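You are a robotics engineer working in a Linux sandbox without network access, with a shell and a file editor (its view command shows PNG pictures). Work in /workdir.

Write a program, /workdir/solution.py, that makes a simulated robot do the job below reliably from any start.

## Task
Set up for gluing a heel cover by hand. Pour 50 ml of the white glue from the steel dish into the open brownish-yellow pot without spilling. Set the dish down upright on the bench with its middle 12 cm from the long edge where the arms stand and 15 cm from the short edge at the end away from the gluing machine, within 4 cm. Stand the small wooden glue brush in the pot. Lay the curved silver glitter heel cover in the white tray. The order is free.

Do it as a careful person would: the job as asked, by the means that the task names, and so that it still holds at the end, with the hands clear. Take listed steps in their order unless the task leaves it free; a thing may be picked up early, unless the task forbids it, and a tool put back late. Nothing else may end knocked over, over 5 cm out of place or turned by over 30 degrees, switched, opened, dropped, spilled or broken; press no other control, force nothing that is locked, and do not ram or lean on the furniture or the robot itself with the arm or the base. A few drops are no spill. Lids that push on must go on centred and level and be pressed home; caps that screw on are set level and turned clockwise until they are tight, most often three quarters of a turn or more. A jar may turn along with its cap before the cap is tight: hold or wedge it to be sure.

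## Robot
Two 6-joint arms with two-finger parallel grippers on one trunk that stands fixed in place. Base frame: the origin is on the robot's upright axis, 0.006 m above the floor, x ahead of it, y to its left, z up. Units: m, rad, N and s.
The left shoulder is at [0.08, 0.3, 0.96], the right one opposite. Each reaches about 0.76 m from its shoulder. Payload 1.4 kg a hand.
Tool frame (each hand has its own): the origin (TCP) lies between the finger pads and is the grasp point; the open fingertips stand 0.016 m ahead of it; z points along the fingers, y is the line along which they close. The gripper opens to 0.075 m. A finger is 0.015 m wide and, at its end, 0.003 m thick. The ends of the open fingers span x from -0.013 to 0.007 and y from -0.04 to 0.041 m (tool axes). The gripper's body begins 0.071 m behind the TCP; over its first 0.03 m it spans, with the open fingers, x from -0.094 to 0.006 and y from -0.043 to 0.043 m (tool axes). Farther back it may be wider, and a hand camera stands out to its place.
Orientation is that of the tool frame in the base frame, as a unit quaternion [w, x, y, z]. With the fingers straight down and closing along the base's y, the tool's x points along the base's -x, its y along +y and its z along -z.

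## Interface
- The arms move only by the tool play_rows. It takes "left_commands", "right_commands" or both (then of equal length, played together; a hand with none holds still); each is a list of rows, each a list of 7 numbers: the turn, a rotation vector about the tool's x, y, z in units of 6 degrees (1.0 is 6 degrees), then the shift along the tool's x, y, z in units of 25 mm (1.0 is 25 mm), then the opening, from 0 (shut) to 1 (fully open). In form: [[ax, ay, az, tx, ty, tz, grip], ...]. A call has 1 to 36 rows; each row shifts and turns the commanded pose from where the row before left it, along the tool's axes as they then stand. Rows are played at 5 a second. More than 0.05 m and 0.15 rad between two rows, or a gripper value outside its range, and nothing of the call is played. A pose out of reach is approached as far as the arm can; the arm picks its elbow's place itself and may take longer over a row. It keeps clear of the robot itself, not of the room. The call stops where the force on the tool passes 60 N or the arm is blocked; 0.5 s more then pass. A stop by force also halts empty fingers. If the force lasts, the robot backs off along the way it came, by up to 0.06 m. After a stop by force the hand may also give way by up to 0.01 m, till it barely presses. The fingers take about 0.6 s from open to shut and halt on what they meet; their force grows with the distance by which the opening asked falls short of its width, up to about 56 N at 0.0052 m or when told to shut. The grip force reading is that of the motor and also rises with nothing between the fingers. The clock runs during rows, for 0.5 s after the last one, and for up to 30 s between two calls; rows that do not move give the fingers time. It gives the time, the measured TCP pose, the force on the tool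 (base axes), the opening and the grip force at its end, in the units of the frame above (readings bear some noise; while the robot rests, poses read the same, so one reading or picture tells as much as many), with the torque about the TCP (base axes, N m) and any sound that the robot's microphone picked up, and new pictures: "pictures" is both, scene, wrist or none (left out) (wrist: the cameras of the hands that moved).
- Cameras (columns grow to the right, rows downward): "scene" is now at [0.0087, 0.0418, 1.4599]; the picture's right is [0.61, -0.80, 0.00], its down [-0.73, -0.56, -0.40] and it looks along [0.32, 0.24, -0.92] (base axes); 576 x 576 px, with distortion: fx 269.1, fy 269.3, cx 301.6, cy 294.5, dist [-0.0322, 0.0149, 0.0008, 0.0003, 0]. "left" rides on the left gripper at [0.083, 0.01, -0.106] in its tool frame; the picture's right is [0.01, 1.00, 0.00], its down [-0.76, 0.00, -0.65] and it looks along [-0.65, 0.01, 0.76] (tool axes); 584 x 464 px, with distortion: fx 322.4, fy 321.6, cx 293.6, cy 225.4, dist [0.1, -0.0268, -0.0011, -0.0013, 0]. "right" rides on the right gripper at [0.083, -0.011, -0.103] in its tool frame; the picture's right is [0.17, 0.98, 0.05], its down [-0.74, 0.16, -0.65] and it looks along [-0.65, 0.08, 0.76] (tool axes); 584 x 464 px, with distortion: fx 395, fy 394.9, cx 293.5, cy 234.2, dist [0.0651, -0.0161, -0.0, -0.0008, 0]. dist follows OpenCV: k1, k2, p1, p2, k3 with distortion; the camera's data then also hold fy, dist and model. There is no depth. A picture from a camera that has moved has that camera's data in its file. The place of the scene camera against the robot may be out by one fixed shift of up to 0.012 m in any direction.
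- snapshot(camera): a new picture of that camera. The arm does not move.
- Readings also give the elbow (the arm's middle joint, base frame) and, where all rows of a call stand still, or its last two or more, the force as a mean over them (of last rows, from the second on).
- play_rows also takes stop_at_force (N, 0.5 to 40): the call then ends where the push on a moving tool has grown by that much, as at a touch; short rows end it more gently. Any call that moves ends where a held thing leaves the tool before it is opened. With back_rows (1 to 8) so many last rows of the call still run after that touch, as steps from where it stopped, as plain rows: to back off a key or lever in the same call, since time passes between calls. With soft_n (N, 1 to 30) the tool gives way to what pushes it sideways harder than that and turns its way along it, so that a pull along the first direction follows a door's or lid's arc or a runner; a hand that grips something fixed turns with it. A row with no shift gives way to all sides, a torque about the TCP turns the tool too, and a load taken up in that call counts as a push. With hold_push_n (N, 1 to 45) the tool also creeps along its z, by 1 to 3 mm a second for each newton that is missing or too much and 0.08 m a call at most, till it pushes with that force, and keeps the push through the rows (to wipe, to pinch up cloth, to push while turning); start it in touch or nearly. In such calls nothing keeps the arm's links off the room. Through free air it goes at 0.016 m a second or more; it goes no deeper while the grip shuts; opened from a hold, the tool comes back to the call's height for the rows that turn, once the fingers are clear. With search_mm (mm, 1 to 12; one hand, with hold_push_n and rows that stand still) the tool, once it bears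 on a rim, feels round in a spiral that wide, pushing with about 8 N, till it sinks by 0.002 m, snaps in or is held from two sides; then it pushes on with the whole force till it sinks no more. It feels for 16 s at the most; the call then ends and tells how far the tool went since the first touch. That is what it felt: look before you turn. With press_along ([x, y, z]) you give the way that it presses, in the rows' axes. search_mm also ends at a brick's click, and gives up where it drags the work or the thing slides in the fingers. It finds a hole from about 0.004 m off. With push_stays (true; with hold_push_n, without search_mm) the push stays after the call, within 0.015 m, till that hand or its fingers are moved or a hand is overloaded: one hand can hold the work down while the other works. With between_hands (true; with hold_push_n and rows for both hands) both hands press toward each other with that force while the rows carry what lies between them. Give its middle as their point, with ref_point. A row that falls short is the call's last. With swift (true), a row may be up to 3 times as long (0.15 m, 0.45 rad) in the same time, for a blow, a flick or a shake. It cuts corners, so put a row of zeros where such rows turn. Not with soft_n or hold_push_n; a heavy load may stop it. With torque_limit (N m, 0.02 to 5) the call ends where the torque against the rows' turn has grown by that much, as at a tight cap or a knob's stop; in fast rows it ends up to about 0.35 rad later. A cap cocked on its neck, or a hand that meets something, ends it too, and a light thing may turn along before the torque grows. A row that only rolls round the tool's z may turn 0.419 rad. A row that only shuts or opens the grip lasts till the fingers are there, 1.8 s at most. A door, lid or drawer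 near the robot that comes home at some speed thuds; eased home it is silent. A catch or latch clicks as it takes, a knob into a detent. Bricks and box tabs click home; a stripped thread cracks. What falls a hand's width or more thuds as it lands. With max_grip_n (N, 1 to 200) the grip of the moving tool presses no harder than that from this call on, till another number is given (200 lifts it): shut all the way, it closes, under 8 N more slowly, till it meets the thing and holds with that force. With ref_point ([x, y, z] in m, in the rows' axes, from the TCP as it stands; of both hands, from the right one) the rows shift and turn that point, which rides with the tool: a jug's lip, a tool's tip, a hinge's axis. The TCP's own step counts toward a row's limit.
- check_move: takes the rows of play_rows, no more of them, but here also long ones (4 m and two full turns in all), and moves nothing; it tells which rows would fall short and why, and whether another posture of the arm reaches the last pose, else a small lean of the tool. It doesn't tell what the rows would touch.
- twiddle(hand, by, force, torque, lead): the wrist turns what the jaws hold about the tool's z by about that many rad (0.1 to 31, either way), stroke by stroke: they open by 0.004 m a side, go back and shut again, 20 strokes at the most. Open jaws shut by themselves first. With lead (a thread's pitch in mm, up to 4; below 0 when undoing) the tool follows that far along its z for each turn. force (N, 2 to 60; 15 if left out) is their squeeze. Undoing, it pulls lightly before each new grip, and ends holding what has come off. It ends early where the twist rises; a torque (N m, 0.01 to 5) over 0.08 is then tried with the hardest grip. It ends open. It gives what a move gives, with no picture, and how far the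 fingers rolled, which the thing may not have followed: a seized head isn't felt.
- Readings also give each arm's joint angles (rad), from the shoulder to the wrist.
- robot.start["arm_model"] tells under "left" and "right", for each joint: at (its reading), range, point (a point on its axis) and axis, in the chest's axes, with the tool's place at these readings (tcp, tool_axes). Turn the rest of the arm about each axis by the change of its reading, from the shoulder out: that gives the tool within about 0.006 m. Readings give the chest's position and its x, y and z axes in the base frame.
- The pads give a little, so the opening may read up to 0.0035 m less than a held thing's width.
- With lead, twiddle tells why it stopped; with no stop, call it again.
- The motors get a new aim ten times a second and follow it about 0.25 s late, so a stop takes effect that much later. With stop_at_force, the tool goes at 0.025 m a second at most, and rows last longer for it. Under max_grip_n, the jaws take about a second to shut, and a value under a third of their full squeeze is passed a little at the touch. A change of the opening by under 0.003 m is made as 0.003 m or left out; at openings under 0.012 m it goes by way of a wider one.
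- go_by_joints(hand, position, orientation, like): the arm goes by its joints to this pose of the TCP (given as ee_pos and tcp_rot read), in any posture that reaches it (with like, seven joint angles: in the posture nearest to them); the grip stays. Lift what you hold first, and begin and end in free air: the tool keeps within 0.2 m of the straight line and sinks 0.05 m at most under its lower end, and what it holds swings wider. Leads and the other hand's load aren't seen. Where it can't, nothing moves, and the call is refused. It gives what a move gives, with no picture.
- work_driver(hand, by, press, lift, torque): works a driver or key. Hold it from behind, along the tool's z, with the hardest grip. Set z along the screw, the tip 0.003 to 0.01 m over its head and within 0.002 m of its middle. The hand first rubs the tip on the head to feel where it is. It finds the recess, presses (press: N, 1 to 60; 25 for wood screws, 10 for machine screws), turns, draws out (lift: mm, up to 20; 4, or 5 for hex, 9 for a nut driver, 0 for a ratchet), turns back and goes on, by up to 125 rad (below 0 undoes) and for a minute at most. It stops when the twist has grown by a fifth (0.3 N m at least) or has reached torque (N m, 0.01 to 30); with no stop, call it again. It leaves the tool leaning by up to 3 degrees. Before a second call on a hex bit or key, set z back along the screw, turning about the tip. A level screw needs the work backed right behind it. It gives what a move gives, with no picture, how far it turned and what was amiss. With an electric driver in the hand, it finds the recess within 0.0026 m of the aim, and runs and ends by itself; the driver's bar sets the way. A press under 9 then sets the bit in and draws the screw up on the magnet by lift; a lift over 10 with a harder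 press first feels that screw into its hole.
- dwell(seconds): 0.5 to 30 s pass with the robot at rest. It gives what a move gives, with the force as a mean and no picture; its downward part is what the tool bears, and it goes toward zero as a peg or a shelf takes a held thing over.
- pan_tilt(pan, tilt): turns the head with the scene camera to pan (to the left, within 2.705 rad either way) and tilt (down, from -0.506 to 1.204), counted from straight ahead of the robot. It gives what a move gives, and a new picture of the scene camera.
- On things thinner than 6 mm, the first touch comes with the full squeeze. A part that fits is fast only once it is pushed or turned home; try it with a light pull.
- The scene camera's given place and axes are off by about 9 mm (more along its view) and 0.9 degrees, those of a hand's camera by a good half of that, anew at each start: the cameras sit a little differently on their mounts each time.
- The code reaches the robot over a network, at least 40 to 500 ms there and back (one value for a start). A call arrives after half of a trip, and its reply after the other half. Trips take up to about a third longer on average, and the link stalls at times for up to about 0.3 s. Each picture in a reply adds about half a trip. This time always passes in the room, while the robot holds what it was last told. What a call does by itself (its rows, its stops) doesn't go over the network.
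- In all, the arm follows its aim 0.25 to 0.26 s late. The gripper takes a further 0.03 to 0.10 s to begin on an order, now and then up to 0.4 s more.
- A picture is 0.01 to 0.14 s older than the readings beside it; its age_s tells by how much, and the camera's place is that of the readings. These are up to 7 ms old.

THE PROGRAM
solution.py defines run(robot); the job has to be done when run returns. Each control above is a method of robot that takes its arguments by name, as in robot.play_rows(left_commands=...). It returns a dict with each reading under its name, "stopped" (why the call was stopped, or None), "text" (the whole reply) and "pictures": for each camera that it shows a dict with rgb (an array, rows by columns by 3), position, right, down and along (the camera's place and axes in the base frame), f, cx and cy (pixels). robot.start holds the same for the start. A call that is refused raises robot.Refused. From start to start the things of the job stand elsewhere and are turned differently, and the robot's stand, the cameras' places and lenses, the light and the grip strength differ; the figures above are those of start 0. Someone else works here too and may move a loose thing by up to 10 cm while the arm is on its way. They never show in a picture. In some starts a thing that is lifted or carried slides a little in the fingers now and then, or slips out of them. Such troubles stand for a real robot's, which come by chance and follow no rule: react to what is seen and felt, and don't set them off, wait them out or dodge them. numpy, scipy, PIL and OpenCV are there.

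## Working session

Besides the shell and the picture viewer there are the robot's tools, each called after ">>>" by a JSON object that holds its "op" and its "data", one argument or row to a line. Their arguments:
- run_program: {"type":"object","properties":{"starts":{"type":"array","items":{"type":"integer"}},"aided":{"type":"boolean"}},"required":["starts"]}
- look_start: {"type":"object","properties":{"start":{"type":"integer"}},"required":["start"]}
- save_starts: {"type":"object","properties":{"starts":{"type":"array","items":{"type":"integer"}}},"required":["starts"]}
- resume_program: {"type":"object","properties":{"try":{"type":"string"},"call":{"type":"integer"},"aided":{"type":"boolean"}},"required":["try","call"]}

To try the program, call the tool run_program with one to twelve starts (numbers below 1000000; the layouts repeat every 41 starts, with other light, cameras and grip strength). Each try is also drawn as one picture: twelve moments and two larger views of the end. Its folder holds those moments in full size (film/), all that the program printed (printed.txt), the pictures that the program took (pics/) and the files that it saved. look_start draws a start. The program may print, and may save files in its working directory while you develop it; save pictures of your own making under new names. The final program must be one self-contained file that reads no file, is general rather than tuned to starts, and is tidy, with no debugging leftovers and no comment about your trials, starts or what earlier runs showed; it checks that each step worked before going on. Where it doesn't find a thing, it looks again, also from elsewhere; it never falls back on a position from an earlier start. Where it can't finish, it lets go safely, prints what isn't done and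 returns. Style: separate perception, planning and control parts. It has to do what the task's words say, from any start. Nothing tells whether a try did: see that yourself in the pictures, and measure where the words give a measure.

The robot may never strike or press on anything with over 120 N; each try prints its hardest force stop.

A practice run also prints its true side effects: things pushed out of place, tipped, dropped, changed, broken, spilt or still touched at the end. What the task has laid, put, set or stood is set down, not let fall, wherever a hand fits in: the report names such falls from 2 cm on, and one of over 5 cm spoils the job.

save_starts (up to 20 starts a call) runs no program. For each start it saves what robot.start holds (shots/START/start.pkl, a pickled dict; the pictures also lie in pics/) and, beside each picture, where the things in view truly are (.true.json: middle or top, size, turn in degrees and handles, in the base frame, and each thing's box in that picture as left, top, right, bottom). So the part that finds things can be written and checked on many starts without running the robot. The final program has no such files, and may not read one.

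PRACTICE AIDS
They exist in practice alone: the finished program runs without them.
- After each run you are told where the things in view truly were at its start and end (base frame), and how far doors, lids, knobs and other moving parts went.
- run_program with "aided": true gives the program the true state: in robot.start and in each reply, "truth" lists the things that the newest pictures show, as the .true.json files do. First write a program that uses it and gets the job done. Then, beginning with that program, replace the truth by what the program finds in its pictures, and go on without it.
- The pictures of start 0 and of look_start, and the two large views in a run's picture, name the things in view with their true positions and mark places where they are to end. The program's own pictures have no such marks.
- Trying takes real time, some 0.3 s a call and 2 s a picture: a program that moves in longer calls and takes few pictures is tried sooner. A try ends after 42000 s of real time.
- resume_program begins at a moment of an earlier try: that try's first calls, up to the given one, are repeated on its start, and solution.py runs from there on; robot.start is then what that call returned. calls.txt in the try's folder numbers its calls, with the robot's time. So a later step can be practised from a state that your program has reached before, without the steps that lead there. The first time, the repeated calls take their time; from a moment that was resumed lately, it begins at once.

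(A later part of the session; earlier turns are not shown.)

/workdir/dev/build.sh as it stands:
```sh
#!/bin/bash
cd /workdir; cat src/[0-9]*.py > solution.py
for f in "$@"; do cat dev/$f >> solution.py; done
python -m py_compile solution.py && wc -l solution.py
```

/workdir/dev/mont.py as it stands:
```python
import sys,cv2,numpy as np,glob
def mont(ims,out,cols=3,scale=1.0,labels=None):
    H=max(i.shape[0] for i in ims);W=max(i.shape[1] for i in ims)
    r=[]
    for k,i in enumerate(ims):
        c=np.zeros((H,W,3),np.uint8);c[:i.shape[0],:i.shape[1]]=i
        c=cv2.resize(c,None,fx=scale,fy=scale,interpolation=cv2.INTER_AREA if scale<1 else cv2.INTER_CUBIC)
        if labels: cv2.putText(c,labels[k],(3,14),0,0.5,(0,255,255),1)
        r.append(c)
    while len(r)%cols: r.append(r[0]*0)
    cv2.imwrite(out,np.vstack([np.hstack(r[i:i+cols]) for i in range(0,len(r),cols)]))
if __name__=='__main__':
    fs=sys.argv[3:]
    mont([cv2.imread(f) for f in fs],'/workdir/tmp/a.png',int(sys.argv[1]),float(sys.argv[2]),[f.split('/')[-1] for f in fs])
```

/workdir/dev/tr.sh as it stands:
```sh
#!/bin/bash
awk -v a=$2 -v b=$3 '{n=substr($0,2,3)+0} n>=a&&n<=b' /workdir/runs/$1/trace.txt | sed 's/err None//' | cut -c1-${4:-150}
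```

```bash
cd /workdir && cat src/70_arm.py src/80_scene.py
```

```text
# =============================================================================
# Control
# =============================================================================
ROW_TIME, ROW_TURN, ROW_SHIFT, MOST_ROWS = 0.2, radians(6), 0.025, 36
BEARING_LAG = 0.012     # friction alone doesn't hold a hand so far above its command
BEARING_FORCE = 13.0    # nor does it add so much to the force


class Link:
    """The robot's controls, with the latest readings kept."""

    def __init__(self, robot):
        self.robot, self.readings = robot, dict(robot.start)

    def call(self, control, **arguments):
        try:
            reply = getattr(self.robot, control)(**arguments)
        except self.robot.Refused as refusal:
            raise Trouble(f"the robot refused {control}: {refusal}") from refusal
        self.readings.update(reply)
        return reply


def paced(poses, speed, spin):
    """One pose a row along a path, easing in and out of the given top speeds."""
    gaps = [a.gap(b) for a, b in zip(poses, poses[1:])]
    times = np.r_[0, np.cumsum([max(distance / speed, angle / spin, 1e-6) for distance, angle in gaps])]
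    count = math.ceil(times[-1] / ROW_TIME + 1.0)
    pace = np.minimum(np.minimum(np.arange(count), np.arange(count)[::-1]) * 0.5 + 0.5, 1.0)
    places = np.interp(np.cumsum(pace) / pace.sum() * times[-1], times, np.arange(len(poses)))
    legs = np.minimum(places.astype(int), len(poses) - 2)
    return [poses[leg].toward(poses[leg + 1], place - leg) for leg, place in zip(legs, places)]


class Arm:
    """Moves one arm through true poses and reads its sensors."""

    def __init__(self, link, side):
        self.link, self.side = link, side
        start = link.readings
        self.aim = self.read_pose           # the commanded pose
        self.trim = np.zeros(3)             # added to commands, against friction and sag
        self.grip = self.opening            # the commanded opening
        self.load = NO_LOAD                 # balls (tool axes) round what hangs from the fingers
        camera = View(start["pictures"].get(side) or link.call("snapshot", camera=side)["pictures"][side])
        camera.pose = self.aim.inverse() @ camera.pose
        self.model = ArmModel(Kinematics(start["arm_model"][side], np.array(start["chest position"])), camera)
        self.camera_shifts = []

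    def reading(self, name):
        return self.link.readings[f"{self.side}_{name}"]

    @property
    def read_pose(self):
        return Pose(np.array(self.reading("ee_pos"), float),
                    Rotation.from_quat(np.roll(self.reading("tcp_rot"), -1)).as_matrix())

    @property
    def pose(self):
        return self.model.as_true(self.read_pose)

    @property
    def goal(self):
        """The true pose that was last asked for."""
        return self.model.as_true(self.aim).shifted(-self.trim)

    @property
    def lag(self):
        """How far the hand stays above the commanded pose."""
        return self.read_pose.p[2] - self.aim.p[2]

    @property
    def opening(self):
        return self.reading("grip_width")

    @property
    def holds(self):
        """Whether the fingers are shut on something."""
        return self.grip == 0 and self.opening > 0.0012

    @property
    def balls(self):
        return self.model.balls(self.pose, self.opening)

    def play(self, aims):
        """Send one row for each commanded pose."""
        for first in range(0, len(aims), MOST_ROWS):
            rows = []
            for aim in aims[first:first + MOST_ROWS]:
                step, self.aim = self.aim.inverse() @ aim, aim
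                rows.append(np.r_[turn_vector(step.R) / ROW_TURN, step.p / ROW_SHIFT,
                                  np.clip(self.grip / FULL_OPENING, 0, 1)].tolist())
            reply = self.link.call("play_rows", **{f"{self.side}_commands": rows})
            if reply["stopped"] or "out of reach" in reply["text"]:
                self.model.berth += 0.008 * ("robot's body" in reply["text"])
                self.stay()
                raise Trouble(f"the {self.side} arm stopped: {reply['stopped'] or 'out of reach'}")

    def stay(self):
        """Make the present pose the commanded one."""
        self.aim, self.trim = self.read_pose, np.zeros(3)
        with suppress(Trouble):
            self.link.call("go_by_joints", hand=self.side, position=self.reading("ee_pos"),
                           orientation=self.reading("tcp_rot"), like=self.reading("joint angles"))

    def follow(self, *paths, speed=0.1, spin=0.5, wait=0.0):
        """Go along paths (each a pose or a list of poses), slowing down between them."""
        paths = [[path] if isinstance(path, Pose) else path for path in paths]
        for share in (0.7, 0.5, 0.0):
            if min(self.model.slack(pose.shifted(self.trim)) for path in paths for pose in path) < 0.02:
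                self.trim = self.trim * share
        aims = [self.aim]
        for path in paths:
            aims += paced([aims[-1]] + [self.model.as_read(pose.shifted(self.trim)) for pose in path], speed, spin)
        if min(map(self.model.kinematics.slack, aims[1:])) < min(self.model.kinematics.slack(self.aim), 0):
            raise Trouble(f"a move is out of the {self.side} arm's reach")
        self.play(aims[1:] + aims[-1:] * round(wait / ROW_TIME))

    def travel(self, room, goal):
        """Go to a pose through free air."""
        route = plan_route(self.model, room, self.goal, goal, max(self.opening, self.grip), self.load)
        self.trim = np.zeros(3)
        self.follow(route, speed=0.22, spin=0.7)

    def settle(self, within=0.002):
        """Take up what friction and sag have left of the way to the goal."""
        goal = self.goal
        for _ in range(3):
            miss = goal.p - self.pose.p
            trims = [self.trim + share * miss for share in (0.85, 0.4)]
            trims = [t for t in trims if np.linalg.norm(t) < 0.045 and self.model.slack(goal.shifted(t)) > 0.02]
            if np.linalg.norm(miss) < within or not trims:
                return
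            self.trim = trims[0]
            self.follow(goal, speed=0.05)

    def touch_down(self, pose, beyond):
        """Sink to a pose, and at most so far beyond it; return whether the hand has come to bear on something."""
        self.follow(pose.raised(0.016), speed=0.05)
        self.settle()
        free = self.reading("ft_force")[2]
        while self.pose.p[2] > pose.p[2] - beyond:
            height = self.pose.p[2]
            step = np.clip(BEARING_LAG + 0.002 - self.lag, 0.005, min(0.012, height - pose.p[2] + beyond + 0.005))
            self.follow(self.goal.raised(-step), speed=0.025)
            held_up = self.lag > BEARING_LAG and height - self.pose.p[2] < 0.3 * step
            if held_up or self.reading("ft_force")[2] > free + BEARING_FORCE:
                self.trim = np.zeros(3)
                self.follow(Pose(self.pose.p - UP * 0.004, pose.R))
                return True
        return False

    def press_evenly(self, depth):
        """Press down, and lean sideways till both fingertips bear alike."""
        self.follow(self.goal.raised(-depth), speed=0.04)
        moments = []
        while len(moments) < 12 and (len(moments) < 3 or abs(np.mean(moments[-3:])) > 0.07):
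            moments.append(self.pose.R[:, 0] @ self.reading("moment"))
            lean = turn(self.pose.R[:, 0] * np.clip(0.045 * moments[-1], -0.018, 0.018))
            self.follow(self.goal.turned(lean, self.goal.to_world(FOLD_POINT)))

    def set_grip(self, opening, step=FULL_OPENING):
        """Open or shut the fingers, in steps if it has to be gentle."""
        count = max(1, math.ceil(abs(opening - self.grip) / step))
        for self.grip in np.linspace(self.grip, opening, count + 1)[1:]:
            self.play([self.aim])
        self.play([self.aim])

    def look(self, calibrate=False):
        """A view from the hand's camera, at its true pose and with the hand masked."""
        view = View(self.link.call("snapshot", camera=self.side)["pictures"][self.side])
        view.pose = self.pose @ self.model.mount
        if calibrate and self.opening > 0.045 and len(self.camera_shifts) < 5:
            shift = camera_offset(view, self.pose, self.opening)
            if shift is not None:
                self.camera_shifts.append(shift)
                self.model.camera_shift = np.median(self.camera_shifts, axis=0)
        view.pose = self.model.camera(self.pose)
        for hull in self.model.hand_hulls(self.opening):
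            view.hide(self.pose.to_world(hull))
        view.hide_balls(carried_balls(self.pose, self.load))
        return view


# =============================================================================
# The job
# =============================================================================
THINGS = (DISH, POT, COVER, BRUSH, TRAY)
HEAD_TURNS = [(-0.2, 1.0), (-0.55, 0.9), (0.2, 1.1)]     # pan and tilt
# How large each thing is, and from how far a hand's camera looks at it.
LOOKS = {DISH: (0.06, 0.21), POT: (0.065, 0.24), COVER: (0.08, 0.27), BRUSH: (0.065, 0.25), TRAY: (0.09, 0.34)}


class Workplace:
    """Keeps what is known of the bench and its things, and looks to keep it true."""

    def __init__(self, robot):
        self.link = Link(robot)
        self.hand, self.other = Arm(self.link, "right"), Arm(self.link, "left")
        self.bench = None
        self.places = {}                    # a Vessel or a Pose for each thing that is on the bench
        self.head_shift = np.zeros(3)       # brings the head camera into line with the hand's

    def partner(self, arm):
        return self.other if arm is self.hand else self.hand

    def room(self, arm, *without, partner_rests=False):
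        """What an arm has to keep clear of."""
        still = self.partner(arm)
        balls = still.model.balls(plan_rest(still.model) if partner_rests else still.pose, still.opening)
        as_read = balls + np.r_[arm.model.offset - still.model.offset, 0]       # the robot's own guard goes by these
        places = {thing: place for thing, place in self.places.items() if thing not in without}
        return Room(self.bench, places, np.vstack([balls, as_read]))

    def rest(self, arm):
        if arm.goal.gap(plan_rest(arm.model))[0] > 0.03:
            arm.travel(self.room(arm), plan_rest(arm.model))

    def head_view(self, pan, tilt):
        view = View(self.link.call("pan_tilt", pan=pan, tilt=tilt)["pictures"]["scene"])
        view.hide(box_corners(TRUNK) + heading(0) * 0.012)
        view.hide_balls(np.vstack([self.hand.balls, self.other.balls]))
        view.pose = view.pose.shifted(self.head_shift)
        return view

    def find(self, view, thing, anywhere=False):
        """Where a view shows a thing, or None."""
        known = None if anywhere else self.places.get(thing)
        if isinstance(thing, Pattern):
            return find_flat(view, self.bench, thing, known)
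        close = known and VesselFinder(view).find_again(known)
        support = close.support if close else 0.0
        farther = support < 0.8 and find_vessel(view, self.bench, thing, known and known.p)
        if farther and farther.support > support + 0.03:
            return farther
        return close if support > 0.65 else None

    def note(self, view, thing, place):
        """Keep a place; a vessel stands upright, and on the bench if its size tells its distance badly."""
        if isinstance(place, Vessel):
            place = place.but(axis=UP)
            if np.linalg.norm(place.centre - view.pose.p) > 0.6:
                place.centre = view.at_height(place.centre, self.bench.z + place.height)
        self.places[thing] = place

    def sight(self, arm, thing):
        """Look for a thing from where a hand is, and return the view if it is there.

        A vessel also serves as a plumb line for the arm.
        """
        view = arm.look(calibrate=True)
        view.hide_balls(self.partner(arm).balls)
        place = self.find(view, thing)
        if place is None:
            return None
        if isinstance(place, Vessel):
            if angle_between(place.axis, UP) > radians(12):
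                return None
            place = place.carried(view.pose.inverse())
            arm.model.learn_upright(arm.pose, view.pose.R @ place.axis)
            view.pose = arm.model.camera(arm.pose)
            place = place.carried(view.pose)
        self.note(view, thing, place)
        return view

    def face(self, arm, target, radius, distance):
        if not arm.holds:
            arm.grip = FULL_OPENING
        arm.travel(self.room(arm), plan_look(arm.model, self.room(arm), target, radius, distance))

    def inspect(self, arm, thing, distance=None):
        """Measure a thing's place with a hand's camera, and return the view."""
        radius, usual = LOOKS[thing]
        for _ in range(3):
            expected = self.locate(thing).p
            self.face(arm, expected, radius, distance or usual)
            view = self.sight(arm, thing)
            if view and apart(expected, self.places[thing].p) < 0.15 * (distance or usual):
                return view
            if view is None:
                self.face(arm, expected, radius + 0.06, 0.42)
                if not self.sight(arm, thing):
                    self.survey([thing])
        raise Trouble(f"the {thing.name} can't be made out from close by")

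    def locate(self, thing):
        if thing not in self.places:
            self.survey([thing])
        return self.places[thing]

    def survey(self, things):
        """Find things with the head camera, or else with the hands' cameras along the bench."""
        self.rest(self.other)
        self.rest(self.hand)
        missing = list(things)
        for view in self.overviews():
            for thing in list(missing):
                place = self.find(view, thing, anywhere=True)
                if place is not None:
                    self.note(view, thing, place)
                    missing.remove(thing)
            if not missing:
                return
        raise Trouble(f"the {missing[0].name} is not to be found")

    def overviews(self):
        for pan, tilt in HEAD_TURNS:
            view = self.head_view(pan, tilt)
            self.bench = self.bench or find_bench(view)
            if self.bench:
                yield view
        if self.bench is None:
            raise Trouble("the bench is not to be found")
        for arm, along in ((self.other, (-0.65, -0.8)), (self.hand, (-0.5, -0.25))):
            for x in along:
                with suppress(Trouble):
                    self.face(arm, self.bench.frame.to_world([x, 0.13, 0]), 0.06, 0.42)
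                yield arm.look()
            self.rest(arm)

    def calibrate(self):
        """Measure the workplace's size, and the head camera's error, by two looks at the dish."""
        hand, rough, pot, sights = self.hand, self.locate(DISH), self.locate(POT), []
        for distance in (0.42, 0.21):
            view = self.inspect(hand, DISH, distance)
            sights.append((hand.read_pose, self.places[DISH].centre - view.pose.p))
        far, near = (hand.model.camera(hand.model.as_true(pose)).p for pose, _ in sights)
        apparent = sights[0][1] - sights[1][1]
        size = np.clip((near - far) @ apparent / (apparent @ apparent), 0.95, 1.05)
        weight = 0.4 if np.linalg.norm(near - far - apparent) < 0.035 else 0.0      # else it was moved meanwhile
        scale = self.bench.scale * size ** weight
        dish = self.places.pop(DISH).rescaled(scale, near)
        shift = dish.foot - rough.foot
        self.head_shift = shift if np.linalg.norm(shift) < 0.05 else shift * UP
        self.bench = Bench(self.bench.frame.shifted(self.head_shift), scale)
        self.places = {thing: place.shifted(self.head_shift) for thing, place in self.places.items()}
        self.places.update({DISH: dish, POT: pot.shifted(self.head_shift).but(scale=scale)})

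    def home_in(self, arm, thing, goal, *stages):
        """Near a goal at a thing by stages, looking at each, and return the goal as corrected."""
        for stage in stages:
            for _ in range(4):
                arm.follow(stage(goal))
                arm.settle(0.003)
                before = self.places[thing]
                if not self.sight(arm, thing) or apart(before.p, self.places[thing].p) > 0.03:
                    raise Moved(f"the {thing.name} is not where it was")
                now = self.places[thing]
                goal = now @ before.inverse() @ goal if isinstance(now, Pose) else goal.shifted(now.p - before.p)
                if goal.gap(arm.pose)[1] > 0.35:
                    raise Moved(f"the {thing.name} has turned")
                if np.linalg.norm(now.p - before.p) < 0.005:
                    break
        return goal

    def land_at(self, arm, thing, grasp):
        """Set the fingertips on the bench at a flat thing; what they feel corrects the arm's height."""
        for _ in range(3):
            grasp = self.home_in(arm, thing, grasp, lambda pose: pose.raised(0.03))
            if not arm.touch_down(grasp, 0.03):
                raise Trouble("the fingers don't find the bench")
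            error = arm.pose.p[2] - grasp.p[2]
            arm.model.offset = arm.model.offset - UP * error
            if abs(error) < 0.005:
                break
        return grasp

    def watch_pot(self):
        """Measure the pot, have the other hand watch it, and bring what the two see into line."""
        hand, other = self.hand, self.other
        self.inspect(hand, POT)
        known = self.places[POT]
        self.rest(hand)
        other.grip = FULL_OPENING
        other.travel(self.room(other), plan_watch(other.model, self.room(other), known))
        if not self.sight(other, POT):
            raise Moved("the pot doesn't show to the other hand")
        error, self.places[POT] = known.p - self.places[POT].p, known
        if np.linalg.norm(error) > 0.03:
            self.inspect(hand, POT)
            if apart(known.p, self.places[POT].p) > 0.02:
                raise Moved("the pot is not where it was")
        other.model.offset = other.model.offset + error
        self.places[POT] = known

    def check_pot(self, in_front):
        """A view from the watching hand, in which the pot has to stand where it stood."""
        view, known = self.other.look(), self.places[POT]
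        view.hide_balls(self.hand.balls)
        clear = copy.deepcopy(view)
        clear.hide(in_front)
        if VesselFinder(clear).support(known) < 0.58:
            self.note(view, POT, find_vessel(view, self.bench, POT, known.p) or known)
            raise Moved("the pot is not where it was")
        return view
```

```bash
cd /workdir && cat src/50_room.py src/60_plans.py
```

```text
# ---- the room and free moves ------------------------------------------------
# Boxes in the bench's frame at scale 1: the top, then what stands on the mat, the machine, the shelves.
BENCH_BOXES = np.array([[(-1.5, 0.0, -0.8), (0.0, 1.0, 0.0)], [(-1.5, 0.23, 0.0), (0.0, 1.0, 0.025)],
                        [(-0.2, 0.27, 0.0), (0.0, 1.0, 0.045)], [(-1.5, 0.27, 0.0), (-0.55, 1.0, 0.09)],
                        [(-1.5, 0.45, 0.0), (0.0, 1.0, 0.13)], [(-0.3, 0.45, 0.0), (0.0, 1.0, 0.25)],
                        [(-1.5, 0.45, 0.0), (-1.15, 1.0, 0.40)], [(0.2, 0.0, -0.8), (0.8, 1.0, 0.8)]])
ARM_BERTH = 0.052       # the robot lets its arms come no closer
NO_LOAD = np.zeros((0, 4))


def as_balls(points, radius):
    return np.c_[points, np.broadcast_to(radius, len(points))]


def carried_balls(pose, balls):
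    return np.c_[pose.to_world(balls[:, :3]), balls[:, 3]]


def ball_distance(points, balls):
    return (np.linalg.norm(points[:, None] - balls[:, :3], axis=2) - balls[:, 3]).min(1)


def share_in_sight(eye, points, balls):
    """The share of the points that no ball hides from the eye."""
    rays, centres = unit(points - eye), balls[:, :3] - eye
    along = np.clip(rays @ centres.T, 0, np.linalg.norm(points - eye, axis=1)[:, None])
    return (np.linalg.norm(rays[:, None] * along[..., None] - centres, axis=2) > balls[:, 3]).all(1).mean()


def box_corners(box):
    return np.array(list(itertools.product(*np.transpose(box))))


def vessel_distance(points, vessel):
    """Distance to a vessel, taken as solid."""
    x, y, z = vessel.frame.to_local(points).T
    radius = vessel.radius + vessel.flare * np.clip(z, -vessel.height, 0)
    beyond = np.c_[np.hypot(x, y) - radius, np.maximum(z, -vessel.height - z)]
    return np.linalg.norm(np.maximum(beyond, 0), axis=1) + np.minimum(beyond.max(1), 0)


class Room:
    """What an arm has to keep clear of: the bench, the things on it and the other arm."""

    def __init__(self, bench, places, other_arm):
        self.bench, self.tray, self.other_arm = bench, places.get(TRAY), other_arm
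        self.balls = other_arm + [0, 0, 0, ARM_BERTH]
        self.vessels = [place for place in places.values() if isinstance(place, Vessel)]
        if BRUSH in places:
            line = np.linspace(-0.45, 0.45, 7)[:, None] * [BRUSH_LENGTH, 0, 0]
            self.balls = np.vstack([self.balls, as_balls(places[BRUSH].to_world(line), 0.007)])

    def clearance(self, balls):
        points = balls[:, :3]
        gaps = [box_distance(points, TRUNK), ball_distance(points, self.balls)]
        gaps += [vessel_distance(points, vessel) for vessel in self.vessels]
        if self.bench is None:
            gaps.append(points[:, 2] - BENCH_HEIGHT - 0.16)
        else:
            local = self.bench.frame.to_local(points)[:, None]
            gaps.append(box_distance(local, BENCH_BOXES.swapaxes(0, 1) * self.bench.scale).min(1))
        if self.tray is not None:
            local = self.tray.to_local(points)
            aside = box_distance(local[:, :2], np.outer([-0.5, 0.5], TRAY_SIZE[:2] * self.bench.scale))
            gaps.append(np.hypot(aside, np.maximum(local[:, 2], 0)))
        return (np.min(gaps, axis=0) - balls[:, 3]).min()


def straight(start, end):
    """Closely spaced poses on the straight way between two."""
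    distance, angle = start.gap(end)
    count = int(max(distance / 0.02, angle / 0.12)) + 1
    return [start.toward(end, share) for share in np.linspace(0, 1, count + 1)]


def tip_balls(opening):
    return np.array([(0.0, side * (opening / 2 + 0.003), 0.006, 0.010) for side in (-1, 1)])


def free_gap(model, room, tool, opening, load=NO_LOAD):
    """The clearance of the whole arm, with its fingertips and a load (balls in tool axes)."""
    ends = carried_balls(tool, np.vstack([tip_balls(opening), load]))
    return room.clearance(np.vstack([model.balls(tool, opening), ends]))


def plan_route(model, room, start, goal, opening, load):
    """A way through free air by the joints, arched over whatever is in between."""
    first, last = (model.kinematics.angles(model.as_read(pose)) for pose in (start, goal))
    if first is None or last is None:
        raise Trouble("a pose is out of reach")
    shares = np.linspace(0, 1, int(abs(last - first).max() / 0.08) + 6)
    ends = [min(free_gap(model, room, pose, opening, load) - 0.003, 0.03) for pose in (start, goal)]
    if ends[1] < -0.012:
        raise Trouble("something is in the arm's way")
    wanted = np.interp(shares, [0, 0.3, 0.7, 1], [ends[0], 0.03, 0.03, ends[1]])
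    if start.gap(goal)[0] < 0.05:
        wanted = np.minimum(wanted, min(ends))
    routes = []
    for arch in np.arange(0, 0.65, 0.08):
        angles = first + shares[:, None] * (last - first)
        angles[:, 1] -= arch * abs(np.sin(np.pi * shares)) ** 0.6
        poses = [model.as_true(model.kinematics.tool(a)) for a in angles]
        spare = min(free_gap(model, room, pose, opening, load) - least for pose, least in zip(poses, wanted))
        if spare >= 0:
            return poses[1:-1] + [goal]
        routes.append((spare, poses[1:-1] + [goal]))
    spare, poses = max(routes, key=lambda route: route[0])
    if spare < -0.02:
        raise Trouble("no clear way for the arm")
    return poses


def hand_axes(outward, pitch=0.0, roll=0.0):
    """Fingers down with the camera toward the shoulder, then leant outward and rolled."""
    return turn_z(outward) @ turn_y(-pitch) @ FINGERS_DOWN @ turn_z(roll)


def plan_rest(model):
    """Where an arm waits, high and out of the head camera's way."""
    swing, out = (0.4, 0.29) if model.kinematics.base[1] > 0 else (-0.95, 0.30)
    return Pose(model.kinematics.base + heading(swing) * out + UP * 0.06, hand_axes(swing, 0.15))


def plan_look(model, room, target, radius, distance, slope=radians(25), veer=0.0):
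    """A pose whose camera shows a thing past the fingers.

    If it can, it looks from so far, so much off plumb, and veering so much from the arm's own direction.
    """
    outward, shares = model.outward(target) + veer, np.linspace(0.1, 0.7, 7)
    body = target + box_corners([(-0.4, -0.4, -0.9), (0.4, 0.4, 0)]) * radius
    options = itertools.product((0, 0.15, 0.3, 0.6), np.arange(-1, 6) * 0.08, *[np.arange(-7, 9) * math.pi / 8] * 2)
    for farther, flatter, aside, roll in sorted(options, key=lambda option: np.abs(option) @ [3, 4, 0.4, 0.15]):
        length = distance * (1 + farther)
        slant = max(radians(22), model.sight_limit + math.asin(radius / length))
        sight = hand_axes(outward + aside, slope + flatter, roll)
        eye, axes = target - sight[:, 2] * length, sight @ turn_y(slant)
        tool = Pose(eye - axes @ model.mount.p, axes)
        if model.slack(tool) > 0.12 and free_gap(model, room, tool, FULL_OPENING) > 0.03 \
                and (box_distance(eye + np.outer(shares, target - eye), TRUNK) > shares * radius).all() \
                and share_in_sight(eye, body, room.other_arm) > 0.7:
            return tool
    raise Trouble("no pose to look from")


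# ---- grasps and placings ----------------------------------------------------
def reaches(model, *poses):
    return all(model.slack(pose) > 0.07 for pose in poses)


def tightness(gap, ample):
    """A cost that grows as a clearance shrinks below an ample one."""
    return max(0.0, 1 - gap / ample) ** 2


def lifted(model, room, pose, height, load=None):
    """The pose raised, and drawn toward the shoulder or off the trunk as far as need be, or None."""
    inward = -heading(model.outward(pose.p))
    for nearer, ahead in ((0, 0), (0.15, 0), (0.3, 0), (0, 0.3), (0.3, 0.3), (0, 0.6), (0.5, 0.5)):
        option = pose.shifted((UP + inward * nearer + heading(0) * ahead) * height)
        if reaches(model, option) and (load is None or free_gap(model, room, option, 0.01, load) > 0) \
                and all(room.clearance(model.balls(pose.toward(option, share), 0.01)) > 0.006 for share in (0.5, 1)):
            return option
    return None


def cost_of(option):
    """An option is None if it is impossible, else a tuple that begins with its cost."""
    return option[0] if option else math.inf


def ranked(options):
    """The possible options, cheapest first."""
    return sorted((option for option in options if cost_of(option) < math.inf), key=cost_of)


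def cheapest(options):
    return next(iter(ranked(options)), None)


# The cover is pinched up into a fold, with both fingertips pressing on it.
FOLD_OPENING = 0.060
FOLD_PRESS = 0.026      # how far the command goes beyond the touch
FOLD_LIFT = 0.11
FOLD_POINT = np.array([0.002, 0.0, TIP_AHEAD])
FOLD_LOAD = np.array([(0.0, side * 0.03, 0.055, 0.025) for side in (-1, 1)])

CoverPlan = namedtuple("CoverPlan", "cost grasp flip pitch")


def fold_pose(cover, flip, pitch, lean=0.0):
    axes = cover.R @ turn_z(flip + math.pi / 2) @ turn_x(lean) @ turn_y(-pitch) @ FINGERS_DOWN
    return Pose(cover.to_world([0, -0.003, 0]) - axes @ FOLD_POINT, axes)


def laying_opening(tool):
    """How far the fingers open in the tray: the less, the more the lower one would dig in."""
    return FOLD_OPENING * (1.07 - 1.1 * abs(tool.R[2, 1]))


def plan_laying(model, room, tray, flip, pitch):
    """The cost and tool pose for laying the held cover along the tray, or None."""
    options = []
    off_trunk = heading(0) + UP
    changes = itertools.product((0, -0.15, 0.15), np.arange(-3, 4) * 0.17, np.arange(-4, 5) * 0.12, (0, 0.007, 0.014))
    for cost, (skew, more, lean, dodge) in sorted((np.abs(c) @ [2, 1.2, 2.5, 45], c) for c in changes):
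        if cost > cost_of(cheapest(options)):
            break
        for end in (0, math.pi):
            cover = tray @ Pose(UP * (0.004 - TRAY_SIZE[2]) * room.bench.scale, turn_z(end + skew))
            tool = fold_pose(cover.shifted(cover.R[:, 1] * 0.01 + off_trunk * dodge), flip, pitch + more, lean)
            if reaches(model, tool.raised(0.05), tool.raised(-0.015)):
                gap = room.clearance(model.balls(tool, laying_opening(tool)))
                if gap > 0.002 and lifted(model, room, tool, FOLD_LIFT, FOLD_LOAD):
                    options.append((cost + 3 * tightness(gap, 0.015), tool))
    return cheapest(options)


def plan_cover(model, room, cover, tray):
    """How an arm best takes the cover to the tray, or None."""
    options = []
    for pitch, flip in itertools.product((0, 0.17, -0.17, 0.34, -0.34, 0.51, -0.51), (0, math.pi)):
        grasp = fold_pose(cover, flip, pitch)
        gap = room.clearance(model.balls(grasp, FOLD_OPENING))
        cost = 1.5 * abs(pitch) + 3 * tightness(gap, 0.015) + tightness(model.slack(grasp), 0.3)
        if gap < 0.002 or cost > cost_of(cheapest(options)):
            continue
        if reaches(model, grasp.raised(-FOLD_PRESS - 0.015), grasp, grasp.raised(0.045)) \
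                and lifted(model, room, grasp, FOLD_LIFT):
            laying = plan_laying(model, room, tray, flip, pitch)
            if laying:
                options.append(CoverPlan(cost + laying[0], grasp, flip, pitch))
    return cheapest(options)


# The brush is taken near its handle's end, if it can be with the fingers slanted toward its head.
BRUSH_OPENING = 0.026
BRUSH_LIFT = 0.07
BRUSH_OVER_RIM = 0.025
REGRASP_COST = 1.0

BrushPlan = namedtuple("BrushPlan", "cost grasp stopover")      # with a stopover it is laid down and taken anew


def brush_load(in_hand, scale):
    return as_balls(in_hand.to_world(np.outer([-0.4, 0, 0.22, 0.42], [BRUSH_LENGTH * scale, 0, 0])), 0.011)


def brush_hold(scale, flip, slant, from_end):
    """The tool's pose in the frame of the brush."""
    axes = turn_y(-slant) @ turn_z(flip) @ FINGERS_DOWN
    tips = [from_end - BRUSH_LENGTH * scale / 2, 0, -BRUSH_RADIUS]
    return Pose(tips - axes @ [0.001 - 0.006 * axes[2, 0], 0, TIP_AHEAD], axes)


def plan_standing(model, room, pot, in_hand):
    """The cost and tool pose for standing the held brush in the pot, or None."""
    options = []
    floor = pot.centre - UP * POT.depth * pot.scale
    slants = [(0.0, 0.0)] + list(itertools.product((0.15, 0.28), np.arange(8) * math.pi / 4))
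    for drop, (slant, side), spin in itertools.product((0.002, 0.009), slants, np.arange(18) * math.pi / 9):
        cost = 40 * drop + abs(slant - 0.15)
        if cost > cost_of(cheapest(options)):
            continue
        axes = turn(heading(side) * slant) @ turn_z(spin) @ turn_y(math.pi / 2)
        middle = floor + UP * (drop - axes[2, 0] * BRUSH_LENGTH * pot.scale / 2) - axes[:, 0] * FLAT * 0.02
        tool = Pose(middle, axes) @ in_hand.inverse()
        above = over_rim(tool, pot)
        if reaches(model, tool, above):
            gap = min(room.clearance(model.balls(pose, BRUSH_OPENING)) for pose in (tool, above))
            if gap > 0.002:
                options.append((cost + 3 * tightness(gap, 0.014) + tightness(model.slack(tool), 0.3), tool))
    return cheapest(options)


def over_rim(release, pot):
    return release.raised(pot.height + BRUSH_OVER_RIM)


def plan_glance(model, room, above, load):
    """A pose beside one over the pot, so that the fingers don't hide the pot."""
    ahead = unit(above.R[:, 2] * FLAT)
    poses = [above.shifted(turn_z(way) @ ahead * by) for way, by in ((2.0, 0.08), (-2.0, 0.08), (math.pi, 0.1))]
    return next((pose for pose in poses if reaches(model, pose) and free_gap(model, room, pose, 0.01, load) > 0.012),
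                above)


def cost_at_brush(model, room, tool):
    """What it costs to have the fingers round the lying brush; infinite if they can't be."""
    if not (reaches(model, tool.raised(0.04), tool.raised(-0.015)) and lifted(model, room, tool, BRUSH_LIFT)):
        return math.inf
    gap = min(room.clearance(model.balls(tool.raised(z), BRUSH_OPENING)) for z in (0, 0.04))
    return 3 * tightness(gap, 0.012) if gap > 0.002 else math.inf


def plan_stopover(model, room, brush, holds):
    """How to lay the brush where one of the holds, given with their costs, can be had, or None."""
    bench, grasps, best = room.bench, [], None
    for from_end, flip, slant, lean in itertools.product((0.05, 0.02), (0, math.pi), np.arange(-4, 5) * 0.2,
                                                         np.arange(-3, 4) * 0.13):
        grasp = brush @ Pose(np.zeros(3), turn_x(lean)) @ brush_hold(bench.scale, flip, slant, from_end)
        grasps.append((cost_at_brush(model, room, grasp) + 2 * abs(lean) + 0.3 * abs(slant), grasp))
    grasps = ranked(grasps)[:8]
    for x, y, way in itertools.product(np.arange(-0.6, -0.25, 0.05), (0.07, 0.11, 0.15), np.arange(-4, 5) * 0.4):
        spot = bench.frame.to_world([x, y, BRUSH_RADIUS])
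        laid = Pose(spot, turn_z(model.outward(spot) + way))
        if room.clearance(brush_load(laid.raised(0.026), bench.scale)) < 0.018:
            continue
        onward = min(cost + cost_at_brush(model, room, laid @ hold) for cost, hold in holds)
        for cost, grasp in grasps:
            cost += onward + apart(spot, brush.p) + REGRASP_COST
            if cost < cost_of(best):
                stopover = laid @ brush.inverse() @ grasp
                best = cheapest([best, BrushPlan(cost + cost_at_brush(model, room, stopover), grasp, stopover)])
    return best


def plan_brush(model, room, brush, pot):
    """How to take the brush to the pot, or None.  The room is without the brush."""
    holds, options = [], []
    for from_end, slant in itertools.product((0.024, 0.016), np.arange(-1, 5) * 0.2):
        hold = brush_hold(pot.scale, 0.0, slant, from_end)
        standing = plan_standing(model, room, pot, hold.inverse())
        if standing:
            holds.append((standing[0] + 0.5 * abs(slant - 0.6) + 100 * (0.024 - from_end), hold))
    for (cost, hold), lean in itertools.product(holds, np.arange(-2, 3) * 0.14):
        grasp = brush @ Pose(np.zeros(3), turn_x(lean)) @ hold
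        options.append(BrushPlan(cost + 2 * abs(lean) + cost_at_brush(model, room, grasp), grasp, None))
    if cost_of(cheapest(options)) > cost_of(cheapest(holds)) + REGRASP_COST:
        options.append(plan_stopover(model, room, brush, ranked(holds)[:4]))
    return cheapest(options)


# The dish is held by its wall, above the glue, and tipped over the far side of its rim.
WALL_OPENING = 0.028
LEAST_HOLD = 0.009      # of the fingertips under the rim
DISH_LIFT = 0.11
WALL_POINT = np.array([0.0, 0.0, 0.008])
LIP_BEYOND = 0.010      # the lip's place past the pot's middle, as glue runs back under it
POUR_GAP = 0.010        # between the dish's foot and the pot's rim
UNAIMED_RISE = 0.02     # so much higher it stays till it has been seen beside the pot

Pour = namedtuple("Pour", "cost lip bearing")    # the lip's way from the dish's middle, in tool axes


def tilt_keeping(dish, ml):
    """The tilt at which so much glue stays in the dish."""
    most = radians(72)
    if dish.capacity(most, GLUE_HEAD) > ml:
        return most
    return brentq(lambda tilt: dish.capacity(tilt, GLUE_HEAD) - ml, 0.0, most, xtol=1e-3)


def wall_grasp(dish, side, pitch, flip):
    slope = math.atan(dish.flare)
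    axes = turn_z(side) @ turn_y(slope) @ turn_z(flip + math.pi / 2) @ turn_y(-pitch) @ FINGERS_DOWN
    overlap = 0.008 * math.cos(pitch) + 0.007 * abs(math.sin(pitch))
    depth = np.clip(dish.level * dish.scale - 0.002, 0.011, 0.025) - overlap
    return Pose(dish.wall(side, depth / dish.scale) - axes @ WALL_POINT, axes)


def hold_depth(in_hand):
    """How far the fingertips reach under the held dish's rim."""
    return max((in_hand.p - [x, 0, TIP_AHEAD]) @ in_hand.axis for x in ArmModel.FINGER[0, 1:3])


def backed_off(grasp, by):
    """A pose on the way along which the fingers come onto the dish's wall."""
    return grasp.shifted(unit(UP - grasp.R[:, 1] * grasp.R[2, 1] - grasp.R[:, 2] * 0.7) * by)


def pour_pose(in_hand, pour, pot, tilt):
    """The tool pose that holds the dish at a tilt with its lip over the pot."""
    across = unit(np.cross(in_hand.axis, pour.lip))
    out = np.cross(across, in_hand.axis)
    lip = Pose(in_hand.centre + out * in_hand.radius, np.c_[out, across, in_hand.axis])
    under = max(in_hand.height * (math.cos(tilt) - in_hand.flare * math.sin(tilt)), 0.008)
    place = pot.centre + heading(pour.bearing) * LIP_BEYOND + UP * (under + POUR_GAP)
    return Pose(place, turn_z(pour.bearing) @ turn_y(tilt)) @ lip.inverse()


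def plan_pour(model, room, in_hand, pot, tilt, eye):
    """Over which side of the dish and in which direction to pour, in sight of an eye, or None."""
    options = []
    opposite = unit(in_hand.centre - WALL_POINT)
    ring = np.arange(8) * math.pi / 4
    for aside, toward in itertools.product(np.arange(-4, 5) * 0.3, np.arange(24) * math.pi / 12):
        pour = Pour(0.0, turn(in_hand.axis * aside) @ opposite, toward)
        poses = [pour_pose(in_hand, pour, pot, angle) for angle in np.linspace(tilt + 0.12, 0, 4)]
        slack = min(map(model.slack, poses + [poses[-1].raised(UNAIMED_RISE + 0.025)]))
        if slack < 0.09:
            continue
        bodies = [model.balls(pose, 0.0) for pose in poses]
        gap = min(map(room.clearance, bodies))
        if gap > 0.008:
            seen = 0.0
            for pose, body in zip(poses[:3], bodies):
                dish = in_hand.carried(pose)
                both = np.vstack([body, as_balls(dish.wall(ring, 0.02, 0.02), 0.024)])
                seen += share_in_sight(eye, pot.wall(ring, 0.0), both) + 0.4 * share_in_sight(eye, dish.hull(), body)
            averted = max(angle_between(poses[1].R @ in_hand.axis, eye - pot.p) - radians(55), 0)
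            options.append(pour._replace(cost=0.25 * abs(aside) + 4.2 - seen + 10 * averted
                                         + 2 * tightness(gap, 0.035) + 2 * tightness(slack, 0.4)))
    return cheapest(options)


def level_carry(model, room, in_hand, start, end):
    """Tool poses that take the dish, level and high over the bench, to above a pose."""
    first, last = (model.kinematics.angles(model.as_read(pose)) for pose in (start, end))
    if first is None or last is None:
        raise Trouble("a pose is out of reach")
    ends = np.array([pose.to_world(in_hand.centre) for pose in (start, end)])
    ends[:, 2] = np.maximum(ends[:, 2], room.bench.z + in_hand.height + DISH_LIFT)
    poses = []
    for angles, centre in zip(np.linspace(first, last, 16), np.linspace(*ends, 16)):
        axes = model.as_true(model.kinematics.tool(angles)).R
        axes = turn_onto(axes @ in_hand.axis, UP) @ axes
        pose = Pose(centre - axes @ in_hand.centre, axes)
        nearer = (pose.shifted(-heading(model.outward(pose.p)) * by) for by in np.arange(0, 0.12, 0.005))
        poses.append(next((option for option in nearer if reaches(model, option)), None))
        if poses[-1] is None or room.clearance(model.balls(poses[-1], 0.0)) < 0:
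            raise Trouble("no clear way for the dish")
    return poses


def plan_set_down(model, room, in_hand, tool, spot):
    """The cost and tool pose for standing the held dish at a spot or close by, or None."""
    options = []
    level = turn_onto(tool.R @ in_hand.axis, UP) @ tool.R
    shifts = [np.zeros(3)] + [heading(a * math.pi / 4) * by for a in range(8) for by in (0.01, 0.02)]
    for shift in shifts:
        centre = spot + shift + UP * in_hand.height
        rim = in_hand.but(centre=centre, axis=UP).wall(np.arange(12)[:, None] * math.pi / 6, [0, 0.028])
        free = room.clearance(as_balls(rim.reshape(-1, 3), 0.0))
        cost = 60 * np.linalg.norm(shift) + 3 * tightness(free, 0.011)
        if free < 0.002 or cost > cost_of(cheapest(options)):
            continue
        for lean, spin in itertools.product((0, 0.06, 0.12), np.arange(-6, 7) * 0.25):
            if cost + 20 * lean > cost_of(cheapest(options)):
                break
            axes = turn(np.cross(heading(model.outward(spot)), UP) * lean) @ turn_z(spin) @ level
            pose = Pose(centre + UP * lean * DISH.foot - axes @ in_hand.centre, axes)
            if reaches(model, pose.raised(-0.012), pose.raised(0.03), backed_off(pose, 0.04)) \
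                    and lifted(model, room, pose, DISH_LIFT):
                gap = room.clearance(model.balls(pose, WALL_OPENING))
                if gap > 0.004:
                    options.append((cost + 20 * lean + 0.1 * abs(spin) + 2 * tightness(gap, 0.02)
                                    + tightness(model.slack(pose), 0.3), pose))
    return cheapest(options)


def cost_at_dish(model, room, grasp):
    """What it costs to have the fingers on the dish's wall; infinite if they can't be."""
    if not (reaches(model, grasp, backed_off(grasp, 0.08)) and lifted(model, room, grasp, DISH_LIFT)):
        return math.inf
    gap = min(room.clearance(model.balls(backed_off(grasp, by), WALL_OPENING)) for by in (0, 0.04, 0.08))
    return 2 * tightness(gap, 0.025) + tightness(model.slack(grasp), 0.3) if gap > 0.005 else math.inf


def plan_dish(model, room, dish, plan_use=None):
    """The cost and pose of a grasp for setting the dish down at its goal, or None.  The room is without it.

    `plan_use` plans a use of the dish as it sits in the hand.  That comes first, even if it takes a second grasp.
    """
    options = []
    for pitch, flip in itertools.product(np.arange(7) * 0.17, (0, math.pi)):
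        grasps = [wall_grasp(dish, side, pitch, flip) for side in np.arange(24) * math.pi / 12]
        grasps = ranked((0.8 * pitch + cost_at_dish(model, room, grasp), grasp) for grasp in grasps)[:4]
        if not grasps:
            continue
        in_hand = dish.carried(grasps[0][1].inverse())
        use = cost_of(plan_use(in_hand)) if plan_use else 0.0
        for cost, grasp in grasps:
            if cost + use < cost_of(cheapest(options)):
                down = cost_of(plan_set_down(model, room, in_hand, grasp, room.bench.goal))
                options.append((cost + use + min(down, 4 * REGRASP_COST if plan_use else math.inf), grasp))
    return cheapest(options)


def plan_watch(model, room, pot):
    """A pose from which a hand's camera shows the pot and the air above it."""
    return plan_look(model, room, pot.centre + UP * 0.03, 0.105, 0.41, slope=radians(36), veer=-0.6)
```

```bash
cd /workdir && cat dev/lib.py && dev/build.sh && dev/tr.sh 022_start26 55 73 | cut -c1-260
```

```text
import glob,pickle,json,sys,time
import numpy as np
np.set_printoptions(precision=4, suppress=True, linewidth=170)
for f in sorted(glob.glob('/workdir/src/[0-9]*.py')): exec(compile(open(f).read(),f,'exec'))
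from mont import mont
def toolpose(o,h):
    l=o.get('last',o); q=l[h+'_tcp_rot']
    return Pose(np.array(l[h+'_ee_pos']),Rotation.from_quat([*q[1:],q[0]]).as_matrix())
def truth(s): return {t['name']:t for t in json.load(open(f'/workdir/shots/{s%41}/pics/000_scene.true.json'))['things']}
def load(r): return pickle.load(open(glob.glob(f'/workdir/runs/{r}')[0]+'/log.pkl','rb'))
def draw(view,vs,up=None,k=2,crop=None):
    im=cv2.resize(view.rgb[...,::-1],None,fx=k,fy=k,interpolation=cv2.INTER_CUBIC); P=[]
    for v in vs:
        if v is None: continue
        e=v.edges(view.pose.p); px,n=v.trace(view,e); P.append(px)
        for p,kk in zip(px[::2],e[::2,0]): cv2.circle(im,tuple(((p+.5)*k-.5).round().astype(int)),1,[(0,255,0),(255,255,0),(255,0,0),(255,0,255),(0,0,255)][int(kk)],-1)
    if crop and P:
        P=np.vstack(P); c=(P.min(0)+P.max(0))/2*k; w=int(np.ptp(P,axis=0).max()*k*1.2); im=cv2.resize(cv2.getRectSubPix(im,(w,w),tuple(map(float,c.round()))),(crop,crop),interpolation=cv2.INTER_AREA)
    elif crop: im=cv2.resize(im,(crop,crop),interpolation=cv2.INTER_AREA)
    return im
def true_bench(s):
    b=truth(s)['bench back strip']; u=-heading(radians(b['yaw']))
    return Bench(Pose(np.array(b['top'])+u*b['size'][0]*(.5+.05/1.32)-np.cross(UP,u)*(b['size'][1]/2+.017),np.c_[u,np.cross(UP,u),UP]),b['size'][0]/1.32)
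def poly(im,view,P,col,k=2):
    cv2.polylines(im,[((view.project(P)+.5)*k-.5).round().astype(np.int32)],False,col,1)
def outl(im,view,pat,pose,s,col=(0,255,0),k=2): poly(im,view,pose.to_world(np.c_[np.array(pat.outline)*s,np.zeros(len(pat.outline))]),col,k)
def true_places(s,T=None):
    T=T or truth(s); b=true_bench(s); P={}
    for sh,nm in ((DISH,'steel glue dish'),(POT,'yellow glue pot')): P[sh]=Vessel(sh,b.scale,np.r_[T[nm]['centre'][:2],b.z+sh.height*b.scale],level=.022 if sh is DISH else None)
    for pat,nm in ((BRUSH,'glue brush'),(TRAY,'white work tray')): P[pat]=Pose(np.r_[T[nm]['centre'][:2],b.z+pat.height*b.scale],turn_z(radians(T[nm]['yaw'])))
    c=T['long glitter heel cover']; oc=np.array(c['own_corners']); P[COVER]=Pose(np.r_[c['centre'][:2],b.z+.001],turn_z(bearing(oc[2]-oc[1])))
    return b,P
def ves(d):
    v=Vessel(DISH if d['shape']=='dish' else POT,d['scale'],d['centre'],d['axis'],d['level']); return v
def logview(o):
    c,p=next(iter(o['pictures'].items())); v=View(p); v.pose=Pose(*o['pose']); v.hidden=np.unpackbits(o['hidden']).reshape(v.hidden.shape)*np.uint8(255); v.cam=c
    if c=='left': v.hide_balls(o['balls'])
    return v
def mm(v): return (np.asarray(v)*1000).round(1)
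import os; exec(os.environ.get('SET',''))
def rebuild(L,i):
    from t_park import Fake
    o=L[i][1]; w=Workplace(Fake(L[0][1])); w.link.readings.update(o['last']); w.bench=Bench(Pose(*o['bench'][0]),o['bench'][1])
    N={t.name:t for t in THINGS}; w.places={N[k]:ves(p) if isinstance(p,dict) else Pose(*p) for k,p in o['places'].items()}
    for a in (w.hand,w.other):
        T=Pose(*o['tools'][a.side]); r=a.read_pose; a.model.offset=T.p-r.p; a.aim=r; a.grip=a.opening
        sw=bearing(r.to_world(a.model.kinematics.wrist)-a.model.kinematics.base); a.model.droop=turn_z(-sw)@turn_vector(r.R@T.R.T)
    return w
2306 solution.py
[ 57  108.0] note tray [0.228 0.258 0.768] d 0.19 yaw -122  0.95/0.75 0.95/0.75  
[ 59  109.8] note tray [0.227 0.259 0.768] d 0.19 yaw -122  0.96/0.81 0.96/0.81  
[ 65  119.5] touch_down True left lag [-0.7  0.   4.9] z 16.0 Fz 6.2 M 0.01 g 6.9 33.8
[ 70  125.2] set_grip None left lag [-1.6  0.4 -0.4] z 16.7 Fz 0.8 M 0.04 g 63.8 0.1
[ 71  127.7] !! do Trouble no pose to look from
[ 71  127.7] RECOVER Trouble('no pose to look from')
[ 71  127.7] ===== laying the heel cover in the tray
[ 71  127.7] plan_cover (1.56, 10, False) 0.5s
[ 71  127.7] plan_cover (0.9, 10, False) 0.1s
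[ 71  127.7] !! do Trouble no pose to look from
[ 71  127.7] RECOVER Trouble('no pose to look from')
[ 71  127.7] ===== laying the heel cover in the tray
[ 71  127.7] plan_cover (1.56, 10, False) 0.5s
[ 71  127.7] plan_cover (0.9, 10, False) 0.1s
[ 71  127.7] !! do Trouble no pose to look from
[ 71  127.7] RECOVER Trouble('no pose to look from')
[ 71  127.7] ===== laying the heel cover in the tray
[ 71  127.7] plan_cover (1.56, 10, False) 0.5s
[ 71  127.7] plan_cover (0.9, 10, False) 0.1s
[ 71  127.7] !! do Trouble no pose to look from
[ 71  127.7] RECOVER Trouble('no pose to look from')
[ 71  127.7] ===== laying the heel cover in the tray
[ 71  127.7] plan_cover (1.56, 10, False) 0.5s
[ 71  127.7] plan_cover (0.9, 10, False) 0.1s
[ 71  127.7] !! do Trouble no pose to look from
[ 71  127.7] RECOVER Trouble('no pose to look from')
[ 71  127.7] ===== laying the heel cover in the tray
[ 71  127.7] plan_cover (1.56, 10, False) 0.5s
[ 71  127.7] plan_cover (0.9, 10, False) 0.1s
[ 71  127.7] !! do Trouble no pose to look from
[ 71  127.7] RECOVER Trouble('no pose to look from')
[ 71  127.7] ===== pouring 50 ml of glue into the pot
```

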